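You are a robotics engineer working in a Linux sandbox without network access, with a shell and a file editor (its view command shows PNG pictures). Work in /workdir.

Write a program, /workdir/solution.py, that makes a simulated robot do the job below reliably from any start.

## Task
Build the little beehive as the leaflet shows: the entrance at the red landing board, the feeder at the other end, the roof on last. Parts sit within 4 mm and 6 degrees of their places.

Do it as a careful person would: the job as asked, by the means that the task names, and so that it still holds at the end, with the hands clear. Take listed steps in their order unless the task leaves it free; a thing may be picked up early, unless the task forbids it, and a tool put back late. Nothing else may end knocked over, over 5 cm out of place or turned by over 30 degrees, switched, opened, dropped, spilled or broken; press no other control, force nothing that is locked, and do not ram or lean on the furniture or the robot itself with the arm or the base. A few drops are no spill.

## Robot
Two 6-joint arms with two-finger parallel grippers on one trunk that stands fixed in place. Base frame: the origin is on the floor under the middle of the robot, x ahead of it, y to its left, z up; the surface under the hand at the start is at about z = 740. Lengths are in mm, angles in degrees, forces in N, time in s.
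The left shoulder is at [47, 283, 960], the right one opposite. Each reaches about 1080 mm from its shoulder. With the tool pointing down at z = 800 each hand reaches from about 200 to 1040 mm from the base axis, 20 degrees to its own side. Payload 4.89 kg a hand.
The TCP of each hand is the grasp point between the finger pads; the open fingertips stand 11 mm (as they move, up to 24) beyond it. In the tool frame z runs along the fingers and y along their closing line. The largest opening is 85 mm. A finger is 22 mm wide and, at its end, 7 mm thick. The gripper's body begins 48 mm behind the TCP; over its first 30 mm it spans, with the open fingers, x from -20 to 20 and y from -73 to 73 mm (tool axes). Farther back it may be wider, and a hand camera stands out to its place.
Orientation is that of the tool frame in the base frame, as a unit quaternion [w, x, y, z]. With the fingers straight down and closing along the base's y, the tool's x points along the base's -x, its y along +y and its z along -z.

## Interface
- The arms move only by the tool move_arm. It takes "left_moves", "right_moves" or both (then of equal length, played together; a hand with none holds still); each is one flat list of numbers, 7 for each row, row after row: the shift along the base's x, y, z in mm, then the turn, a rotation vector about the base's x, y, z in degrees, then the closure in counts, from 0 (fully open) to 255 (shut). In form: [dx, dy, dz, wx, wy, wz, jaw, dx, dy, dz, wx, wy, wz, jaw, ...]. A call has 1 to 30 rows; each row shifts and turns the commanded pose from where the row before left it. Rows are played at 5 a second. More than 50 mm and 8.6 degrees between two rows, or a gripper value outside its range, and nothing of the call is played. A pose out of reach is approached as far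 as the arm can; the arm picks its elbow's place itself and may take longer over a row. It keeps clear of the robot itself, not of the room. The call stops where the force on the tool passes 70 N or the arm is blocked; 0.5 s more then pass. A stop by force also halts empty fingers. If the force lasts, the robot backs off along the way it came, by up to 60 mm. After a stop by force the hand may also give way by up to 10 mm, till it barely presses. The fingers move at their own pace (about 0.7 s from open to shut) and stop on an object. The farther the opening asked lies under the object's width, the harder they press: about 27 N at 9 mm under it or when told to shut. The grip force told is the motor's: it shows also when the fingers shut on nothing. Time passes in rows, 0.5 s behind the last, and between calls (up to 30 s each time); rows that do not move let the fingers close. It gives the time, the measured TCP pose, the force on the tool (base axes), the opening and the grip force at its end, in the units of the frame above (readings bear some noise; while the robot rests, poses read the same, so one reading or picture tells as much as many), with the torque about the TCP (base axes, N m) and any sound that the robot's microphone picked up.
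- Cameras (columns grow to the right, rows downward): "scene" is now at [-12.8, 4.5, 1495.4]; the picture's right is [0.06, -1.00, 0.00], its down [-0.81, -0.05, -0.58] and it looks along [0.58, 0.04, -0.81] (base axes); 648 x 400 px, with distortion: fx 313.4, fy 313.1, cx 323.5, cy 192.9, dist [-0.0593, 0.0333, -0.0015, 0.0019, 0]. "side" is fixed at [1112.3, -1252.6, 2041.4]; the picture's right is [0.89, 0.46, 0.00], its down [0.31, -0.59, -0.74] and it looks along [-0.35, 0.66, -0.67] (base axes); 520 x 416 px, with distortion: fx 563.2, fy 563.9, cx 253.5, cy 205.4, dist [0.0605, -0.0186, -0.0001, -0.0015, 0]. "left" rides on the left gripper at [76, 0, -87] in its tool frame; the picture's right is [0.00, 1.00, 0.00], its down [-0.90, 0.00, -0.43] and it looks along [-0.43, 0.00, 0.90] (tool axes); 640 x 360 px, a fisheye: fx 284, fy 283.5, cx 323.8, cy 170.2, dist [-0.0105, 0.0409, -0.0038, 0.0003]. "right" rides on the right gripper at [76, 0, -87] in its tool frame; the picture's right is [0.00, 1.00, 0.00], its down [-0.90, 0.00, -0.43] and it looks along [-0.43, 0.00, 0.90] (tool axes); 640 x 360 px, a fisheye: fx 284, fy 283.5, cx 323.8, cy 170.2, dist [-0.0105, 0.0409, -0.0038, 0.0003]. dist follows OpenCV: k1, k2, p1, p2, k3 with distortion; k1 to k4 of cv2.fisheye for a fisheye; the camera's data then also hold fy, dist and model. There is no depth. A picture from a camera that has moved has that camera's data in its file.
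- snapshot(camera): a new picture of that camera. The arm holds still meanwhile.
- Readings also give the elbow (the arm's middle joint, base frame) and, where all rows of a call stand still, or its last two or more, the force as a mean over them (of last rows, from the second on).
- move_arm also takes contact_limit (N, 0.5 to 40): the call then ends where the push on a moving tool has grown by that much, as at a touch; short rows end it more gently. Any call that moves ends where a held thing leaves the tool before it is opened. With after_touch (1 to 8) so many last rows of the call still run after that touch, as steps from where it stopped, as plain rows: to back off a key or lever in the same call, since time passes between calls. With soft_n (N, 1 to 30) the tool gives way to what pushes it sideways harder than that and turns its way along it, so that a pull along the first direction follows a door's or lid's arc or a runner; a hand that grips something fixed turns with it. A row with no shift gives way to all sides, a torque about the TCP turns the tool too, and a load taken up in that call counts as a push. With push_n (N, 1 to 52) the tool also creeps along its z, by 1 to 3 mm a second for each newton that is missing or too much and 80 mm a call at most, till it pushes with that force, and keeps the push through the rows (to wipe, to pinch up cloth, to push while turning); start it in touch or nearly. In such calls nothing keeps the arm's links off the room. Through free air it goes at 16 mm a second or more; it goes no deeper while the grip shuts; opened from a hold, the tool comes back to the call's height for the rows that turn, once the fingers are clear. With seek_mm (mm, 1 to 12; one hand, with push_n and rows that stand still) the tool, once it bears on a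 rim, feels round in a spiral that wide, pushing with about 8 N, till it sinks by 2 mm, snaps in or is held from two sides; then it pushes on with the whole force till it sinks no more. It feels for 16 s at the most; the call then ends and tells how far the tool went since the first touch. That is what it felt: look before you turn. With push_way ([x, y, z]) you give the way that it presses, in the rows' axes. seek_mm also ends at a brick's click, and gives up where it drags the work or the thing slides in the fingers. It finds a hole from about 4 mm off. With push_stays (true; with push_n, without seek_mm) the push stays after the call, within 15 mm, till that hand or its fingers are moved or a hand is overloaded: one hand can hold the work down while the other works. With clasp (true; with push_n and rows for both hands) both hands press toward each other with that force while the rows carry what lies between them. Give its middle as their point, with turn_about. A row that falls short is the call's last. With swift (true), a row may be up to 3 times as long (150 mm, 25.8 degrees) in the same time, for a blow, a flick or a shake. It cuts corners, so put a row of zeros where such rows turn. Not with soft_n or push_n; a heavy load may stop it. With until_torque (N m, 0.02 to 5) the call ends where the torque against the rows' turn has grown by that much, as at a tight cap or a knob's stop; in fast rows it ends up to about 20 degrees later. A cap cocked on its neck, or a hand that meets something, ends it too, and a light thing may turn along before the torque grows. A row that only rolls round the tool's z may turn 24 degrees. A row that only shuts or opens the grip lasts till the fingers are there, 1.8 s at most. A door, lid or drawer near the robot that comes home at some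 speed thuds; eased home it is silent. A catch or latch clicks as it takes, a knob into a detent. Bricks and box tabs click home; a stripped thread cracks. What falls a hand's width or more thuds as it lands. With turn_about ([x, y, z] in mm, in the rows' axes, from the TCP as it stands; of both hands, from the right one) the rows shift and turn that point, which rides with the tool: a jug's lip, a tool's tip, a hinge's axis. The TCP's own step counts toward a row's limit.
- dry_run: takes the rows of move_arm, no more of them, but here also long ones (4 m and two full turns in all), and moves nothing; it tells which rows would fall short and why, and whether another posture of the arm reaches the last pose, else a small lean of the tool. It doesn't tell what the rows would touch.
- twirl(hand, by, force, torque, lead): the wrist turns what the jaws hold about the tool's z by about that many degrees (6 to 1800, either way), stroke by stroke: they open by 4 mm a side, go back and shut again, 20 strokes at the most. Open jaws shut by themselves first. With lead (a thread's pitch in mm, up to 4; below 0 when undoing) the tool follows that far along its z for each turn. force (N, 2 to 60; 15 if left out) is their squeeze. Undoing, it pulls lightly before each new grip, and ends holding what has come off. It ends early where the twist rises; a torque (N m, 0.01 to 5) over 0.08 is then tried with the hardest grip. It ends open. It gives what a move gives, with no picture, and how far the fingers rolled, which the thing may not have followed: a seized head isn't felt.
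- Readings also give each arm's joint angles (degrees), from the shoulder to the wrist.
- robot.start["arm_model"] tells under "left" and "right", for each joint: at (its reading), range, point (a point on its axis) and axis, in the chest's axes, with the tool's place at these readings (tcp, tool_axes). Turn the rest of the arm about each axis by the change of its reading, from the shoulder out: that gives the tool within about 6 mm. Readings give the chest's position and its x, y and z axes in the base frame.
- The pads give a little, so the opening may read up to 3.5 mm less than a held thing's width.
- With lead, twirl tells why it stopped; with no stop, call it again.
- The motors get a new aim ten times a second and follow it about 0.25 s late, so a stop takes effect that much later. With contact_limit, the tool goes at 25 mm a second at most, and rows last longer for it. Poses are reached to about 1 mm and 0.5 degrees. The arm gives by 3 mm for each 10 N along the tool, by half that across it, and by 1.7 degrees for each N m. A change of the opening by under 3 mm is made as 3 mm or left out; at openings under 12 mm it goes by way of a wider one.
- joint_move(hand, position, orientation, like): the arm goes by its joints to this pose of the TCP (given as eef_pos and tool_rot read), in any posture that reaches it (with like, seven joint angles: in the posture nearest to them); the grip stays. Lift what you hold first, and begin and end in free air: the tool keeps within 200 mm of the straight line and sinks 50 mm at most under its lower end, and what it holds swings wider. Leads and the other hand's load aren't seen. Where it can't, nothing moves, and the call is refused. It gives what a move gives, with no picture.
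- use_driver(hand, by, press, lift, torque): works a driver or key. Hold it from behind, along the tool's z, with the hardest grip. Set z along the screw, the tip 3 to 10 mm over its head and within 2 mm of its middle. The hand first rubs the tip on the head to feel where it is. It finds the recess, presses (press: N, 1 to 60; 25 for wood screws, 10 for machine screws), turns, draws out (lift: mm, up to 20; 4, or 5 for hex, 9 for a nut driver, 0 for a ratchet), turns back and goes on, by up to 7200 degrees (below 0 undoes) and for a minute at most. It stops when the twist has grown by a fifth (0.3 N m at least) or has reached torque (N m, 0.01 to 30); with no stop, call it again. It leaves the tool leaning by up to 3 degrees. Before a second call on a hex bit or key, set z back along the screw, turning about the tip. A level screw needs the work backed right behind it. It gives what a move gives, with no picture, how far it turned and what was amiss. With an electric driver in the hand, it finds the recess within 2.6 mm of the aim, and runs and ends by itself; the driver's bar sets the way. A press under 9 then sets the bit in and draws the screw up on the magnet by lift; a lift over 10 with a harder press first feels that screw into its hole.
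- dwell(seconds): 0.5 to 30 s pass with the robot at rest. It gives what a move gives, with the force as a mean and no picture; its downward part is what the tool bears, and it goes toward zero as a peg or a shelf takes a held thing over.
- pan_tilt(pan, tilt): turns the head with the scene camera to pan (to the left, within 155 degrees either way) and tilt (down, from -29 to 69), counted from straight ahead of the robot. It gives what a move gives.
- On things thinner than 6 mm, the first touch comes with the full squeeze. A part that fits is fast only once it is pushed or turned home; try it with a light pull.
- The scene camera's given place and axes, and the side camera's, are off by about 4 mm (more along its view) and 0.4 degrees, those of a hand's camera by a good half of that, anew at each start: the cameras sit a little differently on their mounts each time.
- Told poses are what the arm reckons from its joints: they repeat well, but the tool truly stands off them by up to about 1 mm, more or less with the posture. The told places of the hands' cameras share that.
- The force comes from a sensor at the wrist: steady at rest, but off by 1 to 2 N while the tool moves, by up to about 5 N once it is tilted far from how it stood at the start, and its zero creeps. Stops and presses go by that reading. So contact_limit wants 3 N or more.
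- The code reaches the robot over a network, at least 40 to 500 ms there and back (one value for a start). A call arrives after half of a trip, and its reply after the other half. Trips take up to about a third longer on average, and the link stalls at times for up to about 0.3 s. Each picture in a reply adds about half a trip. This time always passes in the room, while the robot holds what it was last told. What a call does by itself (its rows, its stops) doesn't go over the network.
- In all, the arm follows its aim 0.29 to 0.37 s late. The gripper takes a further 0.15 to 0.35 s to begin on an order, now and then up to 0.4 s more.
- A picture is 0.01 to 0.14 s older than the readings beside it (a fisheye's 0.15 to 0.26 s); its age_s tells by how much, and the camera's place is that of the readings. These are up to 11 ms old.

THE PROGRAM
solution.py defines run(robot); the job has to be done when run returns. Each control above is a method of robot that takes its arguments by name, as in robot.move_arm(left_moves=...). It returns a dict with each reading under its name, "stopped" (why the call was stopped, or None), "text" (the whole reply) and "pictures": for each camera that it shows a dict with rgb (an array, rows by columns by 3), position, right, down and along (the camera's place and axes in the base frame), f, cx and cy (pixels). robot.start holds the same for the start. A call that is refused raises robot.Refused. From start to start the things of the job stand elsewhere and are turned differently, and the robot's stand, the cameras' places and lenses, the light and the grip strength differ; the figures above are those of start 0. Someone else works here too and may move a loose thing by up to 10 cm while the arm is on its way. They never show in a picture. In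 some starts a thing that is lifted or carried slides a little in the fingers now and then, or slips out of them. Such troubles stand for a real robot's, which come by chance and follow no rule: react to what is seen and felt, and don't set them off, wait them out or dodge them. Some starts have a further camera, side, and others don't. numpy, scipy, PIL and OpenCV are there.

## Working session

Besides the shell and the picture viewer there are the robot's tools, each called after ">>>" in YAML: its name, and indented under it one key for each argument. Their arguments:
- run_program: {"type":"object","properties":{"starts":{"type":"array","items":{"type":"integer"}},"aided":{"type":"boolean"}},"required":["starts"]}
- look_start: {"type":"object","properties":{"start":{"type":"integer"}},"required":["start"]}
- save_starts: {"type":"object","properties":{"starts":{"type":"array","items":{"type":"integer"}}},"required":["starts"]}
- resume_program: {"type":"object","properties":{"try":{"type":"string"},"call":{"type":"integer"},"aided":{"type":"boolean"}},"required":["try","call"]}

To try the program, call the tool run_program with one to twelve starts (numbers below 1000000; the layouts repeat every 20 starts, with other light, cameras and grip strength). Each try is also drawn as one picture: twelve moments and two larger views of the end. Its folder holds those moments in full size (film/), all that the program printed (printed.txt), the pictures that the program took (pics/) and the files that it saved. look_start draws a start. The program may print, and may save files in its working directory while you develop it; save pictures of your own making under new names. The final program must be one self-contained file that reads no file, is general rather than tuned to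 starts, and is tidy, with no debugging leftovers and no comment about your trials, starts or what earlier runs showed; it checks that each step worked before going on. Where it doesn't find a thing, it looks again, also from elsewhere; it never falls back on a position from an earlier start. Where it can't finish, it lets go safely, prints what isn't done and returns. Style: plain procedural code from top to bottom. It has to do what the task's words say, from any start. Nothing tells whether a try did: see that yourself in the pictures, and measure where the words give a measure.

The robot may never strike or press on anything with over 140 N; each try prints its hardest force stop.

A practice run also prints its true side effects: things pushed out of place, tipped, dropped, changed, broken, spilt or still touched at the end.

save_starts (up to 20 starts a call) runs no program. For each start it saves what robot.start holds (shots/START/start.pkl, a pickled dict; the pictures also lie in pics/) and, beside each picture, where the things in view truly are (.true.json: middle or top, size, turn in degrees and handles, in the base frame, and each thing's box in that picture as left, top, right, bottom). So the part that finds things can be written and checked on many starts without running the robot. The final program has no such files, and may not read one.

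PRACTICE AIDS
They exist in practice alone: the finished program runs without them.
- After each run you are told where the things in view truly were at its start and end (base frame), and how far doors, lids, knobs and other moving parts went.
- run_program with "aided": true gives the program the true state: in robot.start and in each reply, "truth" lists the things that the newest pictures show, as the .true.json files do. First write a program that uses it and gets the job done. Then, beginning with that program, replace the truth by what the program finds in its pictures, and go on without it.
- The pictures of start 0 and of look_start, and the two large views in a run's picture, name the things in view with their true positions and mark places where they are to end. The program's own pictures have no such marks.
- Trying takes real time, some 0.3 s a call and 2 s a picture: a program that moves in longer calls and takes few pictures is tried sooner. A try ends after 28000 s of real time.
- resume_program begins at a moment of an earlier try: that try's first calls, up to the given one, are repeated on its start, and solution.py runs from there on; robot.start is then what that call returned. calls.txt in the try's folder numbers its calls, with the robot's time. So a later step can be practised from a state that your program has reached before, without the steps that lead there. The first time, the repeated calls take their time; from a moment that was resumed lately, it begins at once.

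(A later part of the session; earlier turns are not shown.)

```bash
cd /workdir; cat src/00_head.py src/10_geometry.py src/20_models.py
```

```text
"""Builds the little beehive of the leaflet.

The robot surveys the bench with its hand cameras, calibrates them on the floor board and
then fits the parts in the leaflet's order. Each part is found by its colour and outline,
measured again in the fingers, lowered under a force limit and checked in a picture.
Poses are 4 x 4 matrices in the base frame; lengths are in mm, angles in degrees.
"""
import cv2
import numpy as np
from scipy.spatial.transform import Rotation, Slerp


# ---------------------------------------------------------------- geometry

def vec(*values):
    return np.array(values, float)


def unit(v):
    return v / np.linalg.norm(v)


def shift(x=0.0, y=0.0, z=0.0):
    pose = np.eye(4)
    pose[:3, 3] = x, y, z
    return pose


def turn(x=0.0, y=0.0, z=0.0):
    """The pose that turns by this rotation vector, in degrees."""
    pose = np.eye(4)
    pose[:3, :3] = cv2.Rodrigues(np.radians(vec(x, y, z)))[0]
    return pose


def inv(pose):
    return np.linalg.inv(pose)


def apply(pose, points):
    return np.asarray(points, float) @ pose[:3, :3].T + pose[:3, 3]


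def nudge(step):
    """The pose of a small step: three shifts in mm, three turns in degrees."""
    return shift(*step[:3]) @ turn(*step[3:])


def step_of(pose):
    return np.r_[pose[:3, 3], Rotation.from_matrix(pose[:3, :3]).as_rotvec(degrees=True)]


def distance(pose, other):
    return np.linalg.norm(pose[:3, 3] - other[:3, 3])


def yaw_of(pose):
    return np.degrees(np.arctan2(pose[1, 0], pose[0, 0]))


def lean_of(pose):
    return np.degrees(np.arccos(np.clip(pose[2, 2], -1, 1)))


def upright(pose):
    return shift(*pose[:3, 3]) @ turn(z=yaw_of(pose))


def wrap(angle):
    return (angle + 180) % 360 - 180


def box(x0, x1, y0, y1, z0, z1):
    return [sorted((x0, x1)), sorted((y0, y1)), sorted((z0, z1))]


def slab(width, depth, z0, z1, x=0.0, y=0.0):
    return box(x - width / 2, x + width / 2, y - depth / 2, y + depth / 2, z0, z1)


def depth_outside(boxes, points):
    """How far each point lies from the nearest box; below 0 inside one."""
    gap = np.maximum(boxes[:, :, 0] - points[:, None], points[:, None] - boxes[:, :, 1])
    return (np.linalg.norm(np.maximum(gap, 0), axis=2) + np.minimum(gap.max(2), 0)).min(1)


def first_hit(boxes, starts, rays):
    """How far each ray goes until it enters a box; infinite if it meets none."""
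    rays = np.where(np.abs(rays) < 1e-9, 1e-9, rays)[..., None, :]
    near = (boxes[:, :, 0] + 0.1 - starts[..., None, :]) / rays
    far = (boxes[:, :, 1] - 0.1 - starts[..., None, :]) / rays
    enter = np.maximum(np.minimum(near, far).max(-1), 0)
    return np.where(enter < np.maximum(near, far).min(-1), enter, np.inf).min(-1)


def separation(pose, boxes, other_pose, other_boxes, sweep):
    """The least gap between two sets of boxes while the first moves by the sweep; below 0 if they overlap."""
    own, other = pose[:3, :3].T, other_pose[:3, :3].T
    axes = np.vstack([own, other, np.cross(np.vstack([own, sweep])[:, None], np.vstack([own, other])).reshape(-1, 3)])
    length = np.linalg.norm(axes, axis=1)
    axes = (axes[length > 0.02] / length[length > 0.02, None]).T
    middles = (apply(pose, boxes.mean(2)) + sweep / 2) @ axes
    radii = np.ptp(boxes, axis=2) @ np.abs(own @ axes) / 2 + np.abs(sweep @ axes) / 2
    other_middles = apply(other_pose, other_boxes.mean(2)) @ axes
    other_radii = np.ptp(other_boxes, axis=2) @ np.abs(other @ axes) / 2
    return (np.abs(middles[:, None] - other_middles) - radii[:, None] - other_radii).max(2).min()


def line(a, b, spacing=2.5):
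    """Rows of point and direction along a straight edge."""
    a, b = vec(*a), vec(*b)
    length = np.linalg.norm(b - a)
    count = int(np.clip(round(length / spacing), 1, 8 + length / 8))
    along = (np.arange(count) + 0.5) / count
    if length > 6:
        along = (1 + along * (length - 2)) / length
    return np.c_[a + along[:, None] * (b - a), np.tile((b - a) / length, (count, 1))]


def outline(width, depth, z, x=0.0, y=0.0, spacing=2.5):
    corners = [(x + i * width / 2, y + j * depth / 2, z) for i, j in ((1, 1), (-1, 1), (-1, -1), (1, -1))]
    return np.vstack([line(corners[i - 1], corners[i], spacing) for i in range(4)])


def circle(radius, z, x=0.0, y=0.0):
    a = np.linspace(0, 2 * np.pi, int(8 + 2 * radius), endpoint=False)
    return np.c_[x + radius * np.cos(a), y + radius * np.sin(a), z + 0 * a, -np.sin(a), np.cos(a), 0 * a]


def box_edges(boxes):
    """Samples of the convex edges of a union of boxes."""
    found = []
    for limits in boxes:
        for axis in range(3):
            a, b = (axis + 1) % 3, (axis + 2) % 3
            for i, j in ((0, 0), (0, 1), (1, 0), (1, 1)):
                ends = limits.T.copy()
                ends[:, a], ends[:, b] = limits[a, i], limits[b, j]
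                edge = line(*ends)
                filled = 0
                for da, db in ((1, 1), (1, -1), (-1, 1), (-1, -1)):
                    probe = edge[:, :3].copy()
                    probe[:, a] += 0.2 * da
                    probe[:, b] += 0.2 * db
                    filled = filled + (depth_outside(boxes, probe) <= 0)
                found.append(edge[filled == 1])
    return np.vstack(found)


def disc(radius, z0, z1):
    """Boxes that together come close to an upright cylinder."""
    return [slab(2 * radius * a, 2 * radius * b, z0, z1) for a, b in ((0.97, 0.45), (0.77, 0.77), (0.45, 0.97))]


def shape(boxes, marks=(), plain=()):
    """A model: boxes with their edges, further edges (marks), and boxes without edges (plain)."""
    edges = [box_edges(np.array(boxes, float))] if len(boxes) else []
    return {"boxes": np.array(list(boxes) + list(plain), float), "edges": np.vstack([np.zeros((0, 6))] + edges + list(marks))}


# ---------------------------------------------------------------- the kit and the hand
# The hive's frame lies on the floor board, midway between the mortises, x toward the entrance.
# Each part's frame lies at the middle of its foot, x along its length and z up.

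FLOOR_HEIGHT = 24.0
HALF_LENGTH, HALF_WIDTH = 118.0, 67.0  # from the hive's middle to a post's
WALL_HEIGHT = 110.0
NOTCHES = (-90.0, -54.0, -18.0, 18.0, 54.0, 90.0)
NOTCH_DEPTH = 9.5
CORNERS = ((1, 1), (-1, 1), (-1, -1), (1, -1))
MORTISES = [outline(14.6, 14.6, 0, i * HALF_LENGTH, j * HALF_WIDTH, 1.5) for i, j in CORNERS]

RAILS = [box(s * 20, s * 32, -15, -11, 0, 32) for s in (-1, 1)] + [box(s * 26, s * 32, -11, -5, 0, 32) for s in (-1, 1)]
END_WALL_RACK, SIDE_WALL_RACK = ([slab(length, 46, -8, 0)] + [slab(16, 8, 0, 24, i * peg, j * 10) for i, j in CORNERS]
                                 for length, peg in ((140, 46), (278, 97)))
POST_SLOTS = (-33.0, -91.0, -149.0, -207.0)  # from the slide's holder

MODELS = {
    "floor": shape([], MORTISES + [outline(305.5, 174, 0, 14.75), outline(26.5, 169, 0, 153.1)],
                   [slab(305.5, 174, -FLOOR_HEIGHT, 0, 14.75)]),
    "landing board": shape([slab(26.5, 169, -1, 0)]),
    "post": shape([box(-8, 14, -8, 14, 0, 110), box(-14, -8, 5.5, 14, 0, 110), box(5.5, 14, -14, -8, 0, 110),
                   box(-14, -5.5, -14, -5.5, 0, 110)], plain=[slab(14, 14, -16, 0), slab(7, 7, 110, 119)]),
    "post's ends": shape([slab(14, 14, -16, 0)], [circle(4, 119)], [slab(28, 28, 0, 110)]),
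    "side wall": shape([slab(219, 10, 0, WALL_HEIGHT - NOTCH_DEPTH)]
                       + [slab(18.3, 10, 0, WALL_HEIGHT, x) for x in (-72, -36, 0, 36, 72)]
                       + [box(s * 98.8, s * 109.5, -5, 5, 0, WALL_HEIGHT) for s in (-1, 1)]),
    "plain wall": shape([slab(117, 10, 0, WALL_HEIGHT)]),
    "entrance wall": shape([slab(117, 10, 11, WALL_HEIGHT)]
                           + [box(s * 17, s * 58.5, -5, 5, 0, 11) for s in (-1, 1)] + RAILS),
    "rails": shape(RAILS, plain=[slab(117, 10, 0, WALL_HEIGHT)]),
    "notch": shape([], [line(a, b) for y in (-5, 5) for a, b in (((-17, y, 0), (-17, y, 11)), ((-17, y, 11), (17, y, 11)),
                                                               ((17, y, 11), (17, y, 0)))], [slab(117, 10, 11, WALL_HEIGHT)]),
    "slide": shape([slab(50, 4.5, 0, 46), box(-7, 7, -19.5, -2, 26.5, 46)]),
    "feeder": shape([slab(102, 3, 0, 94, 0, s * 10.5) for s in (-1, 1)] + [slab(3, 24, 0, 94, s * 49.5) for s in (-1, 1)]
                    + [slab(102, 24, 0, 3)] + [box(s * 51, s * 72, -8, 8, 85, 94) for s in (-1, 1)]),
    "frame": shape([slab(144, 16, 83, 92)],
                   plain=[slab(102, 12, 0, 6), slab(89, 2, 6, 83)] + [slab(7, 15, 6, 83, s * 47.5) for s in (-1, 1)]),
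    "crown board": shape([slab(264, 162, 0, 8)] + [slab(264, 8, 8, 24, 0, s * 77) for s in (-1, 1)]
                         + [slab(8, 162, 8, 24, s * 128) for s in (-1, 1)]
                         + [slab(14, 146, 8, 24, s * 52) for s in (-1, 1)], [circle(15.2, 8)]),
    "cork": shape([], [circle(18.9, 21.2), circle(18.9, 8.8)], disc(18, 9, 21) + disc(14, 0, 9)),
    "roof": shape([slab(281.5, 179.5, 0, 36.5), slab(120, 20, 36.5, 58.5)]),
    "post rack": shape([box(s * 3, s * 11, -24, 24, 0, 20) for s in (-1, 1)],
                       [outline(14.6, 14.6, 0, x, 0, 1.5) for x in POST_SLOTS] + [outline(261, 48, 0, -102.5)],
                       [slab(261, 48, -18, 0, -102.5)]),
    "rack": shape([]),
    "leaflet": shape([slab(421, 2, 0, 297)]),
    "leaflet's foot": shape([], [line((-210, -1, 0), (210, -1, 0))], [slab(421, 2, 0, 30)]),
    "shoulder": shape([], plain=[box(-200, 60, -60, 60, -60, 250)]),
    "table": shape([], plain=[slab(3000, 3000, -40, 0)]),
}

# For each kind of part: how many there are, its colour, the heights of its foot over the table in its rack
# or standing free, and the rack's boxes around it.
KINDS = {
    "post": (4, "wood", (18,), []),
    "plain wall": (1, "yellow", (8,), END_WALL_RACK),
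    "entrance wall": (1, "yellow", (8,), END_WALL_RACK),
    "side wall": (2, "blue", (8,), SIDE_WALL_RACK),
    "frame": (5, "wood", (14,), [slab(10, 108, -14, 91, s * 67) for s in (-1, 1)]),
    "feeder": (1, "green", (12, 0), []),
    "crown board": (1, "wood", (0,), []),
    "roof": (1, "grey", (0,), []),
    "cork": (1, "wood", (0,), []),
    "slide": (1, "red", (18,), []),
}

# Turns, across and along the part, by which it may lean or lie.
TILTS = {"post": ((13, 0), (28, 0), (78, 0), (90, 0), (102, 0)), "side wall": ((12, 0), (28, 0), (70, 0), (90, 0), (110, 0)),
         "plain wall": ((12, 0), (28, 0), (72, 0), (90, 0), (0, 14), (0, 28)), "slide": ((56.6, 0), (38, 0), (20, 0))}

HAND_BODY = ([box(-20, 20, -40, 40, -95, -54), box(-57, -30, -20, 20, -114, -70)] + disc(40, -200, -82)
             + disc(55, -300, -190))
HAND_CAMERA = [box(58, 94, -16, 16, -106, -72), box(30, 70, -12, 12, -114, -94)]


def tip_reach(opening):
    """How far the fingertips stand beyond the TCP at this opening."""
    swing = 5.8 + opening / 2
    return -32.6 + np.sqrt(57.0 ** 2 - (swing - 12.0) ** 2)


def finger_boxes(opening):
    half, tip = opening / 2, tip_reach(opening)
    boxes = []
    for s in (-1, 1):
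        boxes += [box(-11, 11, s * half, s * (half + 7.5), tip - 37.5, tip),
                  box(-11, 11, s * half, s * (half + 14), tip - 50, tip - 6.5),
                  box(-14, 14, s * half, s * (half + 32), tip - 55, tip - 36)]
        for part in np.linspace(0, 0.75, 4):
            inner = max(half * (1 - part - 0.25), min(half, 8))
            outer = (half + 32) + (part + 0.25) * (max(half + 32, 66) - half - 32)
            low = tip - 52
            boxes.append(box(-20, 20, s * inner, s * outer, low + (-75 - low) * (part + 0.25), low + (-75 - low) * part))
    return boxes


def hand_boxes(opening):
    return np.array(finger_boxes(opening) + HAND_BODY + HAND_CAMERA, float)
```

```bash
cd /workdir; cat src/30_camera.py src/40_fit.py src/50_find.py
```

```text
# ---------------------------------------------------------------- cameras

CAMERA_ON_TOOL = shift(75.7, 0, -87) @ turn(z=90) @ turn(x=-25.5)
MOUNT = {"left": np.eye(4), "right": np.eye(4), "scene": np.eye(4)}  # corrections of the told camera poses
GAINS = {"left": np.ones(3), "right": np.ones(3), "scene": np.ones(3)}  # corrections of the cameras' colour casts


def make_view(camera, picture, tcp=None, opening=85.0):
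    """A picture made ready for measuring. A hand camera is placed by its tool, whose position is tcp."""
    axes = np.array([picture["right"], picture["down"], picture["along"]], float).T
    told, tool = shift(*picture["position"]), None
    told[:3, :3] = Rotation.from_matrix(axes).as_matrix()
    if tcp is not None:
        tool = told @ inv(CAMERA_ON_TOOL)
        tool[:3, 3] = tcp
        told = tool @ CAMERA_ON_TOOL
    rgb = cv2.GaussianBlur(picture["rgb"].astype(np.float32) / 255, (0, 0), 0.7)
    return {"camera": camera, "told": told, "tool": tool, "opening": opening, "rgb": rgb,
            "lab": cv2.cvtColor(rgb, cv2.COLOR_RGB2Lab) * np.float32([1, 1.3, 1.3]),
            "focal": vec(picture["f"], picture.get("fy", picture["f"])),
            "centre": vec(picture["cx"], picture["cy"]),
            "dist": vec(*picture["dist"]), "fisheye": picture["model"] == "fisheye"}


def eye_of(view):
    return view["told"] @ MOUNT[view["camera"]]


def to_pixels(view, points):
    """The pixels of points given in the camera's own frame."""
    k = view["dist"]
    if view["fisheye"]:
        radius = np.hypot(points[..., 0], points[..., 1]) + 1e-9
        angle = np.arctan2(radius, points[..., 2])
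        a2 = np.minimum(angle, 1.5) ** 2
        flat = points[..., :2] * (angle * (1 + a2 * (k[0] + a2 * (k[1] + a2 * (k[2] + a2 * k[3])))) / radius)[..., None]
    else:
        x, y = (points[..., i] / np.maximum(points[..., 2], 1.0) for i in (0, 1))
        r2 = np.minimum(x * x + y * y, 3.0)
        radial = 1 + r2 * (k[0] + r2 * (k[1] + r2 * k[4]))
        flat = np.stack([x * radial + 2 * k[2] * x * y + k[3] * (r2 + 2 * x * x),
                         y * radial + 2 * k[3] * x * y + k[2] * (r2 + 2 * y * y)], -1)
    return flat * view["focal"] + view["centre"]


def project(view, points):
    return to_pixels(view, apply(inv(eye_of(view)), points))


def in_picture(view, pixels, margin=4):
    size = vec(*view["rgb"].shape[1::-1])
    inside = ((pixels > margin) & (pixels < size - 1 - margin)).all(-1)
    if view["fisheye"]:
        inside &= np.linalg.norm(pixels - view["centre"], axis=-1) < 1.06 * view["focal"][0]
    return inside


def sample(image, pixels):
    maps = pixels.astype(np.float32)
    return cv2.remap(image, maps[..., 0], maps[..., 1], cv2.INTER_LINEAR)


# ---------------------------------------------------------------- fitting models to the edges in pictures
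# A thing is a dict with its kind, its model and its pose; while "hand" is set, the pose is in that tool's frame.

def make_thing(kind, pose):
    return {"kind": kind, "model": MODELS[kind], "pose": pose, "hand": None}


def pose_in(view, thing):
    return view["tool"] @ thing["pose"] if thing["hand"] else thing["pose"]


def hidden(view, points, things):
    """Which points the things or the hand's own fingers hide in this view."""
    eye = eye_of(view)[:3, 3]
    solids = [(pose_in(view, t), t["model"]["boxes"]) for t in things if t["hand"] in (None, view["camera"])]
    if view["tool"] is not None:
        fingers = np.array(finger_boxes(view["opening"]) + HAND_BODY[:1] + HAND_BODY[2:5], float)
        solids.append((view["tool"], fingers + vec(-0.7, 0.7)))
    length = np.linalg.norm(points - eye, axis=1)
    rays, covered = (points - eye) / length[:, None], np.zeros(len(points), bool)
    for pose, boxes in solids:
        start, turned = apply(inv(pose), eye), rays @ pose[:3, :3]
        bounds = np.array([[boxes[:, :, 0].min(0), boxes[:, :, 1].max(0)]]).transpose(0, 2, 1)
        near = ~covered & (first_hit(bounds, start, turned) < length)
        covered[near] = first_hit(boxes, start, turned[near]) < length[near]
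    return covered


def edge_profiles(view, thing, others, reach):
    """The thing's visible edge samples, with the picture's edge strength across each of them."""
    pose, edges = pose_in(view, thing), thing["model"]["edges"]
    points = apply(pose, edges[:, :3])
    pixels = project(view, points)
    along = project(view, points + edges[:, 3:] @ pose[:3, :3].T) - pixels
    scale = view["focal"][0] / np.linalg.norm(points - eye_of(view)[:3, 3], axis=1)
    keep = in_picture(view, pixels) & (np.linalg.norm(along, axis=1) > 0.25 * scale)
    keep[keep] = ~hidden(view, points[keep], [thing] + [t for t in others if t is not thing])
    if keep.sum() < 3:
        return None
    pixels, along = pixels[keep], along[keep] / np.linalg.norm(along[keep], axis=1, keepdims=True)
    normal = along[:, ::-1] * vec(-1, 1)
    across = np.arange(-reach - 1, reach + 1.1, 0.5)
    track = pixels[:, None] + across[None, :, None] * normal[:, None]
    colours = sum(sample(view["lab"], track + slip * along[:, None]) for slip in (-1.5, 0, 1.5)) / 3
    strength = np.linalg.norm(colours[:, 2:] - colours[:, :-2], axis=2)
    return {"view": view, "thing": thing, "local": edges[keep, :3], "axis": np.abs(edges[keep, 3:]).argmax(1),
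            "pixels": pixels, "normal": normal, "across": across[1:-1], "strength": strength}


def edge_peaks(seen):
    """The sub-pixel places and the weights of the maxima of edge strength."""
    strength = seen["strength"]
    before, middle, after = strength[:, :-2], strength[:, 1:-1], strength[:, 2:]
    is_peak = (middle > before) & (middle >= after)
    bend = np.minimum(before - 2 * middle + after, -1e-6)
    seen["place"] = seen["across"][1:-1] + np.where(is_peak, 0.25 * (before - after) / bend, 0)
    seen["weight"] = is_peak * middle ** 2 / (middle ** 2 + 2.0 ** 2) * middle / (middle + 4)


def edge_offsets(seen, pose, eye):
    pixels = to_pixels(seen["view"], apply(inv(eye) @ pose, seen["local"]))
    return ((pixels - seen["pixels"]) * seen["normal"]).sum(1)


def offset_slopes(seen, pivot=None):
    """How the edge samples move across their edges for a step of the thing about a pivot, or else of the camera."""
    pose, eye = pose_in(seen["view"], seen["thing"]), eye_of(seen["view"])
    steps = [nudge(0.05 * row) for row in np.eye(6)]
    if pivot is None:
        return np.stack([edge_offsets(seen, pose, eye @ s) for s in steps], 1) / 0.05
    return np.stack([edge_offsets(seen, pose @ pivot @ s @ inv(pivot), eye) for s in steps], 1) / 0.05


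def pull(seen, offsets, width):
    """For each sample, the way to its likeliest edge and the trust in it."""
    miss = seen["place"] - offsets[:, None]
    liking = seen["weight"] * np.exp(-0.5 * (miss / width) ** 2)
    best = liking.argmax(1)[:, None]
    return np.take_along_axis(miss, best, 1)[:, 0], np.take_along_axis(liking, best, 1)[:, 0]


def search_step(seens, spread, pivot):
    """The step, within about the spread, that lays the most samples on edges."""
    rng = np.random.default_rng(1)
    slopes = np.vstack([offset_slopes(s, pivot) for s in seens])
    place, weight = (np.vstack([s[key] for s in seens]) for key in ("place", "weight"))
    chosen = rng.permutation(len(slopes))[:500]
    slopes, place, weight = slopes[chosen], place[chosen], weight[chosen]
    across = seens[0]["across"]
    steps, rows = np.zeros((1, 6)), np.arange(len(slopes))
    for width, size, count in ((2.0, 1.0, 3000), (1.5, 0.3, 1500), (1.0, 0.12, 1000), (0.8, 0.05, 600)):
        table = (weight[:, None] * np.exp(-0.5 * ((place[:, None] - across[None, :, None]) / width) ** 2)).max(2)
        table[:, [0, -1]] = 0
        steps = np.vstack([steps, steps[rng.integers(len(steps), size=count)] + rng.normal(size=(count, 6)) * spread * size])
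        cells = np.clip(np.rint((steps @ slopes.T - across[0]) * 2).astype(int), 0, len(across) - 1)
        score = table[rows, cells].mean(1) - 0.004 * ((steps / spread) ** 2).sum(1)
        steps = steps[np.argsort(-score)[:max(1, count // 60)]]
    return steps[0]


def gather(views, thing, others, reach):
    seens = [s for s in (edge_profiles(view, thing, others, reach) for view in views) if s]
    for seen in seens:
        edge_peaks(seen)
    return seens


def fit(thing, views, spread, others=(), pivot=np.eye(4), search=True):
    """Moves the thing's pose onto the edges in the views. The spread tells how far off it may be, along and
    about the axes of the pivot, a frame on the thing. Gives for each visible sample how well it lies on an edge."""
    spread = np.maximum(vec(*spread), 1e-3)
    first = thing["pose"] @ pivot
    seens = gather(views, thing, others, 4)
    if seens and search:
        slopes = np.vstack([offset_slopes(s, pivot) for s in seens])
        reach = int(np.clip(2.5 * np.percentile(np.linalg.norm(slopes * spread, axis=1), 90), 4, 40))
        thing["pose"] = first @ nudge(search_step(gather(views, thing, others, reach), spread, pivot)) @ inv(pivot)
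    for width in (1.5, 1.0, 0.8):
        seens = gather(views, thing, others, 4)
        if not seens:
            return np.zeros(1)
        slopes = [offset_slopes(s, pivot) for s in seens]
        step, so_far = np.zeros(6), step_of(inv(first) @ thing["pose"] @ pivot)
        for _ in range(5):
            lhs, rhs = np.diag(spread ** -2), -(so_far + step) / spread ** 2
            for seen, slope in zip(seens, slopes):
                miss, trust = pull(seen, slope @ step, width)
                lhs, rhs = lhs + (slope.T * trust) @ slope, rhs + (slope.T * trust) @ miss
            step = step + np.linalg.solve(lhs, rhs)
        thing["pose"] = thing["pose"] @ pivot @ nudge(step) @ inv(pivot)
    return np.concatenate([pull(s, slope @ step, 0.8)[1] for s, slope in zip(seens, slopes)])


def calibrate(views, things, others=()):
    """Fits the things' poses and the hand cameras' mounts together."""
    hands = sorted({view["camera"] for view in views})
    spread = np.r_[np.tile([5, 5, 5, 0.5, 0.5, 0.5], len(hands)), np.tile([10, 10, 10, 0.05, 0.05, 5], len(things)),
                   np.tile([0.3, 0.3, 0.3, 0.02, 0.02, 0.02], len(views))]
    slack = np.zeros((len(views), 6))  # each view's own error
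    for width in (3.0, 2.0, 1.5, 1.0, 0.8, 0.8):
        terms = []
        for v, view in enumerate(views):
            for t, thing in enumerate(things):
                for seen in gather([view], thing, list(things) + list(others), 8):
                    slope = np.zeros((len(seen["local"]), len(spread) // 6, 6))
                    slope[:, hands.index(view["camera"])] = slope[:, v - len(views)] = offset_slopes(seen)
                    slope[:, len(hands) + t] = offset_slopes(seen, np.eye(4))
                    terms.append((seen, slope.reshape(len(slope), -1)))
        so_far = np.r_[np.ravel([step_of(MOUNT[h]) for h in hands]), np.zeros(6 * (len(things) + len(views)))]
        step = np.r_[np.zeros(6 * (len(hands) + len(things))), slack.ravel()]
        for _ in range(5):
            lhs, rhs = np.diag(spread ** -2), -(so_far + step) / spread ** 2
            for seen, slope in terms:
                miss, trust = pull(seen, slope @ step, width)
                lhs, rhs = lhs + (slope.T * trust) @ slope, rhs + (slope.T * trust) @ miss
            step = step + np.linalg.solve(lhs, rhs)
        steps = step.reshape(-1, 6)
        slack = steps[-len(views):]
        for hand, change in zip(hands, steps):
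            MOUNT[hand] = MOUNT[hand] @ nudge(change)
        for thing, change in zip(things, steps[len(hands):]):
            thing["pose"] = thing["pose"] @ nudge(change)
    return slack


# ---------------------------------------------------------------- finding things by colour

COLOURS = {  # ranges of hue, saturation and value; further ranges are for glare and for shade
    "red": [((-20, 14), (0.52, 2), (0.12, 2))],
    "wood": [((21, 42), (0.28, 0.76), (0.3, 2)), ((21, 62), (0.08, 0.5), (0.9, 2)), ((30, 42), (0.45, 0.76), (0.14, 2))],
    "yellow": [((38.5, 62), (0.55, 2), (0.3, 2)), ((44, 64), (0.33, 2), (0.88, 2)), ((37, 62), (0.74, 2), (0.14, 2))],
    "green": [((95, 165), (0.39, 2), (0.08, 2)), ((106, 165), (0.28, 2), (0.08, 2))],
    "blue": [((180, 230), (0.24, 2), (0.12, 2))],
    "grey": [((-90, 400), (-1, 0.3), (0.3, 2))],
    "white": [((-90, 400), (-1, 0.22), (0.3, 2))],
}
FLOOR_COLOUR = vec(0.71, 0.52, 0.32)
CELL = 2.5  # the pitch of the search grid


def colour_mask(view, colour):
    """For each pixel, from 0 to 1, how well it has this colour."""
    if colour not in view:
        hsv = cv2.cvtColor(view["rgb"] * np.float32(GAINS[view["camera"]]), cv2.COLOR_RGB2HSV)
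        hsv[..., 0] = (hsv[..., 0] + 60) % 360 - 60
        within = [np.minimum(hsv - r[:, 0], r[:, 1] - hsv) / np.float32([4, 0.08, 0.1]) for r in np.float32(COLOURS[colour])]
        view[colour] = np.clip(0.5 + np.min(within, 3).max(0), 0, 1)
    return view[colour]


def clear_mask(view):
    """1 for the pixels that show the room, 0 for the lens's border and the hand's own fingers."""
    if "clear" not in view:
        rows, columns = np.indices(view["rgb"].shape[:2])
        view["clear"] = in_picture(view, np.stack([columns, rows], -1), 1).astype(np.float32)
        if view["tool"] is not None:
            for limits in finger_boxes(view["opening"]) + HAND_BODY[:1]:
                pixels = project(view, apply(view["tool"], box_edges(np.array([limits]) + vec(-2, 2))[:, :3]))
                cv2.fillConvexPoly(view["clear"], cv2.convexHull(pixels.astype(np.int32)), 0)
    return view["clear"]


def balance_colours(views, floor):
    """Sets the gains of the views' camera so that the floor board has its own colour and is not darker."""
    points, colours = apply(floor["pose"], outline(160, 80, 0)[:, :3]), []
    for view in views:
        pixels = project(view, points)[None]
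        colours.extend(sample(view["rgb"], pixels)[sample(clear_mask(view), pixels) > 0.9])
    if colours:
        gains = FLOOR_COLOUR / np.maximum(np.median(colours, 0), 0.05)
        GAINS[views[0]["camera"]] = gains / min(1, gains.mean())


def level_maps(views, colour, xs, ys, z):
    """Three maps of a level grid, as means over the views: the colour's share, and the edges' doubled direction."""
    grid = np.stack(np.broadcast_arrays(xs[:, None], ys, z), -1)
    total, count = np.zeros((3,) + grid.shape[:2], np.float32), 0.7
    for view in views:
        pixels = project(view, grid)
        clear = cv2.erode(sample(clear_mask(view), pixels), None)
        lab = sample(view["lab"], pixels)
        dx, dy = (cv2.Sobel(lab, -1, *order, scale=0.25) for order in ((0, 1), (1, 0)))
        xx, yy, xy = (np.einsum("ijk,ijk->ij", a, b) for a, b in ((dx, dx), (dy, dy), (dx, dy)))
        weight = clear / (xx + yy + 8.0 ** 2)
        total += clear * sample(colour_mask(view, colour), pixels), weight * (yy - xx), weight * -2 * xy
        count = count + clear
    return total / count


def top_template(model, rest):
    """Points on the upper faces of a model in this resting pose, and samples of its upper edges."""
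    size, up, rng = np.abs(model["boxes"]).max() * 1.5, rest[2, :3], np.random.default_rng(1)
    points = np.c_[rng.uniform(-size, size, (20000, 2)), np.full(20000, 500.0)]
    points[:, 2] -= first_hit(model["boxes"], apply(inv(rest), points), -up)
    lowest = points[:, 2].max() - 30
    edges = model["edges"][np.isinf(first_hit(model["boxes"] + vec(-0.5, 0.5), model["edges"][:, :3] + 2 * up, up))]
    edges = np.c_[apply(rest, edges[:, :3]), edges[:, 3:] @ rest[:3, :3].T]
    edges = edges[(edges[:, 2] > lowest) & (np.abs(edges[:, 5]) < 0.7)]
    return points[points[:, 2] > lowest][:40], rng.permutation(edges)[:80]


def proposals(views, model, colour, rest, area, count):
    """The poses within the area, turned about z from the resting pose, that best suit the colour and the outline."""
    inner, edges = top_template(model, rest)
    points = np.vstack([inner, edges[:, :3]])
    radius = np.hypot(points[:, 0], points[:, 1]).max()
    border = int(radius / CELL) + 2
    xs, ys = (np.arange(low - border * CELL, high + border * CELL, CELL) for low, high in area[:2])
    levels, level = np.unique(np.round((points[:, 2] - points[:, 2].max()) / 6), return_inverse=True)
    maps = np.stack([level_maps(views, colour, xs, ys, area[2] + points[level == i, 2].mean()) for i in range(len(levels))], 1)
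    stride, margin = (1, 7) if radius < 100 else (2, 21)
    likely = cv2.dilate((maps[0].max(0) > 0.45).astype(np.uint8), np.ones((margin, margin)))
    i, j = border + stride * np.array(np.nonzero(likely[border:-border:stride, border:-border:stride]))
    shares, cosines, sines = maps.reshape(3, -1)
    yaws = np.arange(0, 360, min(10, 220 / radius))
    scores = np.zeros((len(yaws), len(i)))
    for row, yaw in zip(scores, yaws):
        cells = np.rint(apply(turn(z=yaw), points)[:, :2] / CELL).astype(int)
        cells = (level * len(xs) + cells[:, 0]) * len(ys) + cells[:, 1]
        share = shares[(i * len(ys) + j)[:, None] + cells[:len(inner)]].mean(1)
        cells = (i * len(ys) + j)[share > 0.3, None] + cells[len(inner):]
        doubled = 2 * (np.arctan2(edges[:, 4], edges[:, 3]) + np.radians(yaw))
        row[share > 0.3] = share[share > 0.3] * (cosines[cells] @ np.cos(doubled) + sines[cells] @ np.sin(doubled)) / len(edges)
    best, found = scores.max(0), []
    while len(found) < count and len(best) and best.max() > 0.04:
        k = best.argmax()
        place = shift(xs[i[k]], ys[j[k]], area[2]) @ turn(z=yaws[scores[:, k].argmax()])
        found.append((best[k], place @ rest))
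        local = apply(inv(place), np.c_[xs[i], ys[j], 0 * i])
        best[(np.abs(local[:, :2]) < np.abs(points[:, :2]).max(0) + 12).all(1)] = 0
    return found
```

```bash
cd /workdir; cat src/55_identify.py src/60_motion.py
```

```text
def centre_of(model):
    return (model["boxes"][:, :, 0].min(0) + model["boxes"][:, :, 1].max(0)) / 2


def middle_of(thing):
    return apply(thing["pose"], centre_of(thing["model"]))


def corners_of(boxes):
    return np.vstack([boxes[:, (0, 1, 2), (i, j, k)] for i in (0, 1) for j in (0, 1) for k in (0, 1)])


def lying(kind, attitude):
    """The pose in which a part with this attitude just touches the table, its middle over the origin."""
    corners = apply(attitude, corners_of(MODELS[kind]["boxes"]))
    x, y, _ = apply(attitude, centre_of(MODELS[kind]))
    return shift(-x, -y, -corners[:, 2].min()) @ attitude


def colour_share(thing, colour, views, others):
    """How much of what the views show of the thing's faces has its colour."""
    boxes, rng = thing["model"]["boxes"], np.random.default_rng(1)
    if thing["kind"] in ("frame", "roof"):
        boxes = boxes[:1]
    chosen = rng.choice(boxes, 150, p=np.ptp(boxes, axis=2).prod(1) / np.ptp(boxes, axis=2).prod(1).sum())
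    inside = rng.uniform(chosen[:, :, 0], chosen[:, :, 1])
    if thing["kind"] == "roof":
        inside[:, 2] = boxes[0, 2, 1] - 1
    total, count = 0.0, 5.0
    for view in views:
        points = apply(pose_in(view, thing), inside)
        pixels = project(view, points)[None]
        shown = sample(clear_mask(view), pixels)[0] > 0.9
        shown[shown] = ~hidden(view, points[shown], [t for t in others if t is not thing and t["kind"] != "table"])
        total, count = total + sample(colour_mask(view, colour), pixels)[0, shown].sum(), count + shown.sum()
    return total / count


def level_spread(kind, shifts, height, lean, yaw):
    return shifts, shifts, height, lean, lean, 0.01 if kind == "cork" else yaw


def measure(thing, views, spread, others):
    """Fits a thing that stands on the bench; the spread is along and about level axes. Gives its support."""
    pivot = inv(thing["pose"]) @ shift(*middle_of(thing)) @ turn(z=yaw_of(thing["pose"]))
    support = fit(thing, views, spread, others, pivot)
    share = colour_share(thing, KINDS[thing["kind"]][1], views, others)
    thing["match"] = support.mean() * min(1.0, share / 0.6) * min(1.0, len(support) / 20)
    return support


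def nearest_views(views, point, count):
    """The views that show this point from closest by."""
    def remoteness(view):
        shown = sample(clear_mask(view), project(view, point)[None, None])[0, 0]
        return np.linalg.norm(eye_of(view)[:3, 3] - point) + 500 * (1 - shown)
    return sorted(views, key=remoteness)[:count]


def evidence_for(detail, pose, views, others):
    """How much more edge the views show of this detail of a part than chance would give."""
    return (fit(make_thing(detail, pose), views, (0.5, 0.5, 0.5, 0, 0, 0), others, search=False) - 0.27).sum()


def weakest_support(thing, views, others):
    """The support of the thing's edges along whichever of its three axes has the least."""
    totals, counts = np.zeros(3), np.full(3, 3.0)
    for seen in gather(views, thing, others, 4):
        totals += np.bincount(seen["axis"], pull(seen, np.zeros(len(seen["axis"])), 0.8)[1], 3)
        counts += np.bincount(seen["axis"], minlength=3)
    return (totals / counts).min()


def about_middle(rotation):
    """The pose that turns a post or a wall about its middle."""
    return shift(z=WALL_HEIGHT / 2) @ rotation @ shift(z=-WALL_HEIGHT / 2)


def end_wall_at(pose, views, others, fallen):
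    """The end wall at this pose, told by the entrance's rails and notch, which also show its way round. The plain
    wall looks the same upside down; if it has toppled, its foot is taken to be the rim that is nearer to its rack."""
    poses = [pose @ about_middle(turn(y=over)) @ turn(z=yaw) for over in ((0, 180) if fallen else (0,)) for yaw in (0, 180)]
    evidence = [evidence_for("rails", pose, views, others)
                + (evidence_for("notch", pose, views, others) if lean_of(pose) > 45 else 0) for pose in poses]
    if max(evidence) > 25:
        return make_thing("entrance wall", poses[np.argmax(evidence)])
    racks = [other["pose"] @ shift(z=-20) for other in others if other.get("holds") == "plain wall"]
    return make_thing("plain wall", min(poses, key=lambda pose: sum(distance(pose, rack) for rack in racks) + pose[2, 3]))


def identify(kind, pose, views, others, fallen=False):
    """The part at about this pose, turned as the views show it: a post by its grooves and its ends, an end wall by
    its sides. A part that has fallen may lean any way."""
    spread = level_spread(kind, 2, 3, 5, 4) if fallen or kind == "slide" else level_spread(kind, 2, 1.5, 0.3, 3)
    is_end_wall, turns = kind in ("plain wall", "entrance wall"), [turn()]
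    if kind == "post":
        turns = [turn(z=yaw) for yaw in (0, 90, 180, 270)]
    if is_end_wall and fallen:
        turns = [about_middle(turn(y=angle)) for angle in (0, 90)]
    variants = [make_thing(kind, pose @ rotation) for rotation in turns]
    thing = max(variants, key=lambda variant: (measure(variant, views, spread, others) - 0.27).sum())
    if kind == "post" and fallen:  # a wooden rim looks much like a post, but its edges all run one way
        thing["match"] *= min(1.0, weakest_support(thing, views, others) / 0.15)
        thing["match"] *= min(1.0, colour_share(thing, "wood", views, others) / 0.85)
    if kind == "post" and lean_of(thing["pose"]) > 45:
        thing["pose"] = max(thing["pose"], thing["pose"] @ about_middle(turn(*(180 * unit(vec(1, 1, 0))))),
                            key=lambda pose: evidence_for("post's ends", pose, views, others))
    if is_end_wall:
        thing.update(end_wall_at(thing["pose"], views, others, fallen))
    return thing


def overlaps(thing, others, fallen):
    """True if the thing would lie deep in another. One that has fallen may have pushed loose things aside."""
    def tolerance(kind):
        return 12 if kind in ("leaflet", "table") else 9 if fallen and kind in KINDS else 4

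    return any(separation(thing["pose"], thing["model"]["boxes"], other["pose"], other["model"]["boxes"], np.zeros(3))
               < -tolerance(other["kind"]) for other in others if not other["hand"] and "rack" not in other["kind"])


def rests_of(kind, fallen):
    """The poses in which a part may stand or lie, and after a fall also lean, on the table or on something low."""
    rests = [shift(z=height) for height in KINDS[kind][2]]
    if fallen or kind == "slide":
        rests += [shift(z=height) @ lying(kind, turn(*tilt))
                  for tilt in TILTS.get(kind, ()) for height in ((0, 11, 22, 33) if fallen else (0,))]
    return rests


def find(kind, views, area, others, count=1, fallen=False):
    """Up to so many parts of a kind in the area that are none of the other things."""
    sought = "plain wall" if kind == "entrance wall" else kind
    candidates = []
    for rest in rests_of(sought, fallen):
        poses = [pose for _, pose in proposals(views, MODELS[sought], KINDS[kind][1], rest, area, count + 6)]
        for pose in [pose for pose in poses if not overlaps(make_thing(sought, pose), others, fallen)][:count + 1]:
            nearest = nearest_views(views, apply(pose, centre_of(MODELS[kind])), 5)
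            candidates.append(identify(sought, pose, nearest, others, fallen))
    found = []
    for thing in sorted(candidates, key=lambda thing: -thing["match"]):
        if thing["kind"] == kind and thing["match"] > 0.25 and not overlaps(thing, list(others) + found, fallen):
            found.append(thing)
    return found[:count]


def find_leaflet(views, area, others):
    """The leaflet, which leans back from the robot, as a list of one or none."""
    found = []
    for _, pose in proposals(views, MODELS["leaflet's foot"], "white", shift(z=3) @ turn(x=-30), area, 5):
        leaflet = make_thing("leaflet", upright(pose) @ turn(z=180 * (pose[:2, 1] @ pose[:2, 3] < 0)) @ turn(x=-30))
        support = fit(leaflet, views, (8, 3, 2, 1, 0.1, 1), others).mean()
        found.append(dict(leaflet, match=support * colour_share(leaflet, "white", views, others)))
    return [leaflet for leaflet in sorted(found, key=lambda leaflet: -leaflet["match"])[:1] if leaflet["match"] > 0.15]


def racks_of(parts, table):
    """The racks, as boxes around the parts that stand in them."""
    return [dict(make_thing("rack", upright(part["pose"])), model=shape([], plain=KINDS[part["kind"]][3]), holds=part["kind"])
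            for part in parts if KINDS[part["kind"]][3] and abs(part["pose"][2, 3] - table - KINDS[part["kind"]][2][0]) < 4]


def find_post_rack(posts, views, others):
    """The rack of the posts, with the slide's holder at one end, as a list of one or none."""
    racks = [make_thing("post rack", upright(post["pose"]) @ shift(-x)) for post in posts[:1] for x in POST_SLOTS]
    for rack in racks:
        rack["match"] = fit(rack, nearest_views(views, rack["pose"][:3, 3], 5), (1, 1, 0.5, 0.01, 0.01, 1), others).mean()
    return sorted(racks, key=lambda rack: -rack["match"])[:1]


# ---------------------------------------------------------------- moving the arms

HANDS = ("left", "right")
DOWN = turn(y=180)  # fingers down, the camera toward the robot
WIDEST = 85.3
STATE = {}  # the robot, its last reading, the openings last asked for, the hive and the hand at work
THINGS = []  # all that is known to be on the bench or in a hand


def call(name, **arguments):
    """Uses a control of the robot. Gives the reason if it was stopped or refused."""
    try:
        STATE["reading"] = getattr(STATE["robot"], name)(**arguments)
    except STATE["robot"].Refused as refusal:
        return str(refusal) or "refused"
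    return STATE["reading"]["stopped"]


def tool_pose(hand):
    w, x, y, z = STATE["reading"][hand + "_tool_rot"]
    pose = shift(*STATE["reading"][hand + "_eef_pos"])
    pose[:3, :3] = Rotation.from_quat([x, y, z, w]).as_matrix()
    return pose


def felt(hand):
    return vec(*STATE["reading"][hand + "_wrist_force"])


def grip_width(hand):
    return STATE["reading"][hand + "_grip_width"]


def arm_posture(hand, joints):
    """The tool's pose, and the joints' points and axes, at these joint angles."""
    model, chest = STATE["robot"].start["arm_model"][hand], STATE["chest"]
    pose, points, axes = chest, [], []
    for angle, at, point, axis in zip(joints, model["at"], np.array(model["point"]), np.array(model["axis"])):
        points.append(apply(pose, point))
        axes.append(pose[:3, :3] @ axis)
        pose = pose @ shift(*point) @ turn(*(axis * (angle - at))) @ shift(*-point)
    tool = shift(*model["tcp"])
    tool[:3, :3] = Rotation.from_matrix(np.transpose(model["tool_axes"])).as_matrix()
    return pose @ tool, np.array(points), np.array(axes)


def joints_for(hand, goal):
    """The joint angles that give this tool pose in the arm's usual posture, or None."""
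    model = STATE["robot"].start["arm_model"][hand]
    joints = vec(*model["at"])
    for _ in range(25):
        tool, points, axes = arm_posture(hand, joints)
        miss = np.r_[goal[:3, 3] - tool[:3, 3], 300 * (goal[:3, 2] - tool[:3, 2])]
        if np.linalg.norm(miss) < 0.3:
            about = axes[-1] @ np.cross(tool[:3, 0], goal[:3, 0])
            joints[-1] = wrap(joints[-1] + np.degrees(np.arctan2(about, tool[:3, 0] @ goal[:3, 0])))
            return joints
        slopes = np.c_[np.cross(axes, tool[:3, 3] - points), 300 * np.cross(axes, tool[:3, 2])][:-1]
        step = np.degrees(np.linalg.solve(slopes @ slopes.T + 25 * np.eye(len(slopes)), slopes @ miss))
        joints[:-1] += step / max(1, np.abs(step).max() / 20)
    return None


def can_reach(hand, goal):
    joints = joints_for(hand, goal)
    if joints is None:
        return False
    low, high = np.transpose(STATE["robot"].start["arm_model"][hand]["range"])
    return bool((((joints > low + 1.5) & (joints < high - 1.5)) | (low == high)).all())


def route(hand, start, goal, step=40.0):
    """Poses along a straight line, eased at both ends. Large turns go the way that the wrist's range allows."""
    way, spin = goal[:3, 3] - start[:3, 3], step_of(goal @ inv(start))[3:]
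    parts = np.linspace(0, 1, 41)
    turns = [turn(*(spin * part)) @ start for part in parts]
    first, last = (joints_for(hand, pose) if np.linalg.norm(spin) > 10 else None for pose in (start, goal))
    if first is not None and last is not None:
        turns = [arm_posture(hand, first + (last - first) * part)[0] for part in parts]
    turns = Rotation.from_matrix([pose[:3, :3] for pose in [start] + turns[1:-1] + [goal]])
    angle = np.degrees((turns[1:] * turns[:-1].inv()).magnitude()).max() * (len(parts) - 1)
    count = int(np.ceil(max(np.linalg.norm(way) / step, angle / 7.5, 1e-6)))
    pace = np.r_[0.5, np.ones(count), 0.4] if count > 1 else np.ones(1)
    along = np.minimum(np.cumsum(pace) / pace.sum(), 1)
    poses = [shift(*(start[:3, 3] + way * part)) for part in along]
    for pose, axes in zip(poses, Slerp(parts, turns)(along).as_matrix()):
        pose[:3, :3] = axes
    return poses


def rows_through(hand, poses):
    """The argument of move_arm or dry_run that takes the tool from where it is through these poses."""
    jaw = np.clip(round(255 * (1 - STATE["opening"][hand] / WIDEST)), 0, 255)
    rows = [np.r_[after[:3, 3] - before[:3, 3], step_of(after @ inv(before))[3:], jaw]
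            for before, after in zip([tool_pose(hand)] + poses, poses)]
    return {hand + "_moves": np.ravel(rows).tolist()}


def play(hand, poses, opening=None, **options):
    """Moves the tool through these poses, one for each row. Gives the reason if it didn't get there."""
    if opening is not None:
        STATE["opening"][hand] = opening
    for first in range(0, len(poses), 30):
        stretch = poses[first:first + 30]
        stopped = call("move_arm", **rows_through(hand, stretch), **options)
        if stopped or distance(tool_pose(hand), stretch[-1]) > 4:
            return stopped or "fell short"
    return None


def move(hand, goals, step=40.0, rest=0, opening=None, **options):
    """Moves straight from goal to goal, then rests for so many rows."""
    poses = [tool_pose(hand)]
    for goal in goals:
        if np.abs(step_of(inv(poses[-1]) @ goal)).max() > 0.01:
            poses += route(hand, poses[-1], goal, step)
    return play(hand, poses[1:] + poses[-1:] * rest, opening, **options)


def set_jaws(hand, opening):
    move(hand, [], rest=4, opening=opening)


def held_by(hand):
    return next((thing for thing in THINGS if thing["hand"] == hand), None)


def clearance(pose, boxes, things, sweep=(0, 0, 0), enough=30.0):
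    """The least gap between boxes at a pose, moving by the sweep, and the things that stand on the bench."""
    sweep, least = vec(*sweep), enough
    radius = np.linalg.norm(np.abs(boxes).max((0, 2))) + np.linalg.norm(sweep) / 2
    for thing in things:
        others = thing["model"]["boxes"]
        if not thing["hand"] and depth_outside(others, apply(inv(thing["pose"]), [pose[:3, 3] + sweep / 2]))[0] < radius + least:
            least = min(least, separation(pose, boxes, thing["pose"], others, sweep))
    return least


def room_around(hand, pose, sweep=(0, 0, 0)):
    """The least gap between the bench's things and the hand with its load."""
    gap, load = clearance(pose, hand_boxes(grip_width(hand)), THINGS, sweep), held_by(hand)
    return min(gap, clearance(pose @ load["pose"], load["model"]["boxes"], THINGS, sweep)) if load else gap


def at_height(pose, z):
    return shift(z=z - pose[2, 3]) @ pose


def cruising_height(hand, start, goal):
    """The height at which the hand and its load clear all that is known between these poses."""
    across = route(hand, start, goal, 25)
    for height in max(start[2, 3], goal[2, 3]) + np.arange(0, 300, 20):
        if all(room_around(hand, at_height(pose, height)) > 20 for pose in across):
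            break
    return height


def shoulder_at(hand, pose):
    """The housing of the arm's shoulder with the tool at this pose, as a list of one or none."""
    joints = joints_for(hand, pose)
    if joints is None:
        return []
    inner, outer = arm_posture(hand, joints)[1][:2]
    return [make_thing("shoulder", shift(*outer) @ turn(z=np.degrees(np.arctan2(*(outer - inner)[1::-1]))))]


def way_out(hand, pose):
    """The stops from this pose to one from which the hand's load can rise past the arm's own shoulder."""
    load, outer = held_by(hand), pose
    while load and clearance(outer @ load["pose"], load["model"]["boxes"], shoulder_at(hand, outer), (0, 0, 250)) < 30:
        outer = shift(20) @ outer
    if outer is pose:
        return [pose]
    height = cruising_height(hand, pose, outer)
    return [pose, at_height(pose, height), at_height(outer, height)]


def within_reach(hand, pose):
    """The pose, drawn toward the shoulder if the arm doesn't reach that far."""
    shoulder = apply(STATE["chest"], STATE["robot"].start["arm_model"][hand]["point"][0])
    inward = unit((shoulder - pose[:3, 3]) * vec(1, 1, 0))
    drawn = [shift(*(inward * way)) @ pose for way in range(0, 200, 20)]
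    return next((nearer for nearer in drawn if can_reach(hand, nearer)), pose)


def travel(hand, goal, opening=None, rest=3):
    """Goes up, across and down to the goal, clear of all that is known."""
    first, last = way_out(hand, tool_pose(hand)), way_out(hand, goal)[::-1]
    height = cruising_height(hand, first[-1], last[0])
    across = [within_reach(hand, at_height(pose, height)) for pose in (first[-1], last[0])]
    return move(hand, first + across + last, 45, rest, opening)


def with_room(pose, boxes):
    """The pose, raised as far as these boxes on it need to have room."""
    for up in range(0, 300, 15):
        if clearance(shift(z=up) @ pose, boxes, THINGS, (0, 0, 200)) > 4:
            break
    return shift(z=up) @ pose


def way_is_clear(hand, start, end):
    """Asks the robot whether the hand gets to the start and on to the end without meeting a limit or the robot itself."""
    poses, height = [tool_pose(hand)], max(start[2, 3], end[2, 3]) + 150
    for goal in (at_height(poses[0], height), at_height(start, height), start,
                 at_height(start, height), at_height(end, height), end):
        poses += route(hand, poses[-1], goal)[::-8][::-1]
    return "fall short" not in STATE["robot"].dry_run(**rows_through(hand, poses[1:]))["text"]


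def look(hand):
    """A view from the camera of a hand at rest."""
    picture = STATE["robot"].snapshot(camera=hand)["pictures"][hand]
    return make_view(hand, picture, STATE["reading"][hand + "_eef_pos"], grip_width(hand))


def begin(robot):
    start = robot.start
    chest = shift(*start["chest position"]) if "chest position" in start else shift(z=960)
    STATE.update(robot=robot, reading=start, chest=chest, working=None, opening={hand: WIDEST for hand in HANDS})
    THINGS.clear()
    for camera in MOUNT:
        MOUNT[camera], GAINS[camera] = np.eye(4), np.ones(3)
```

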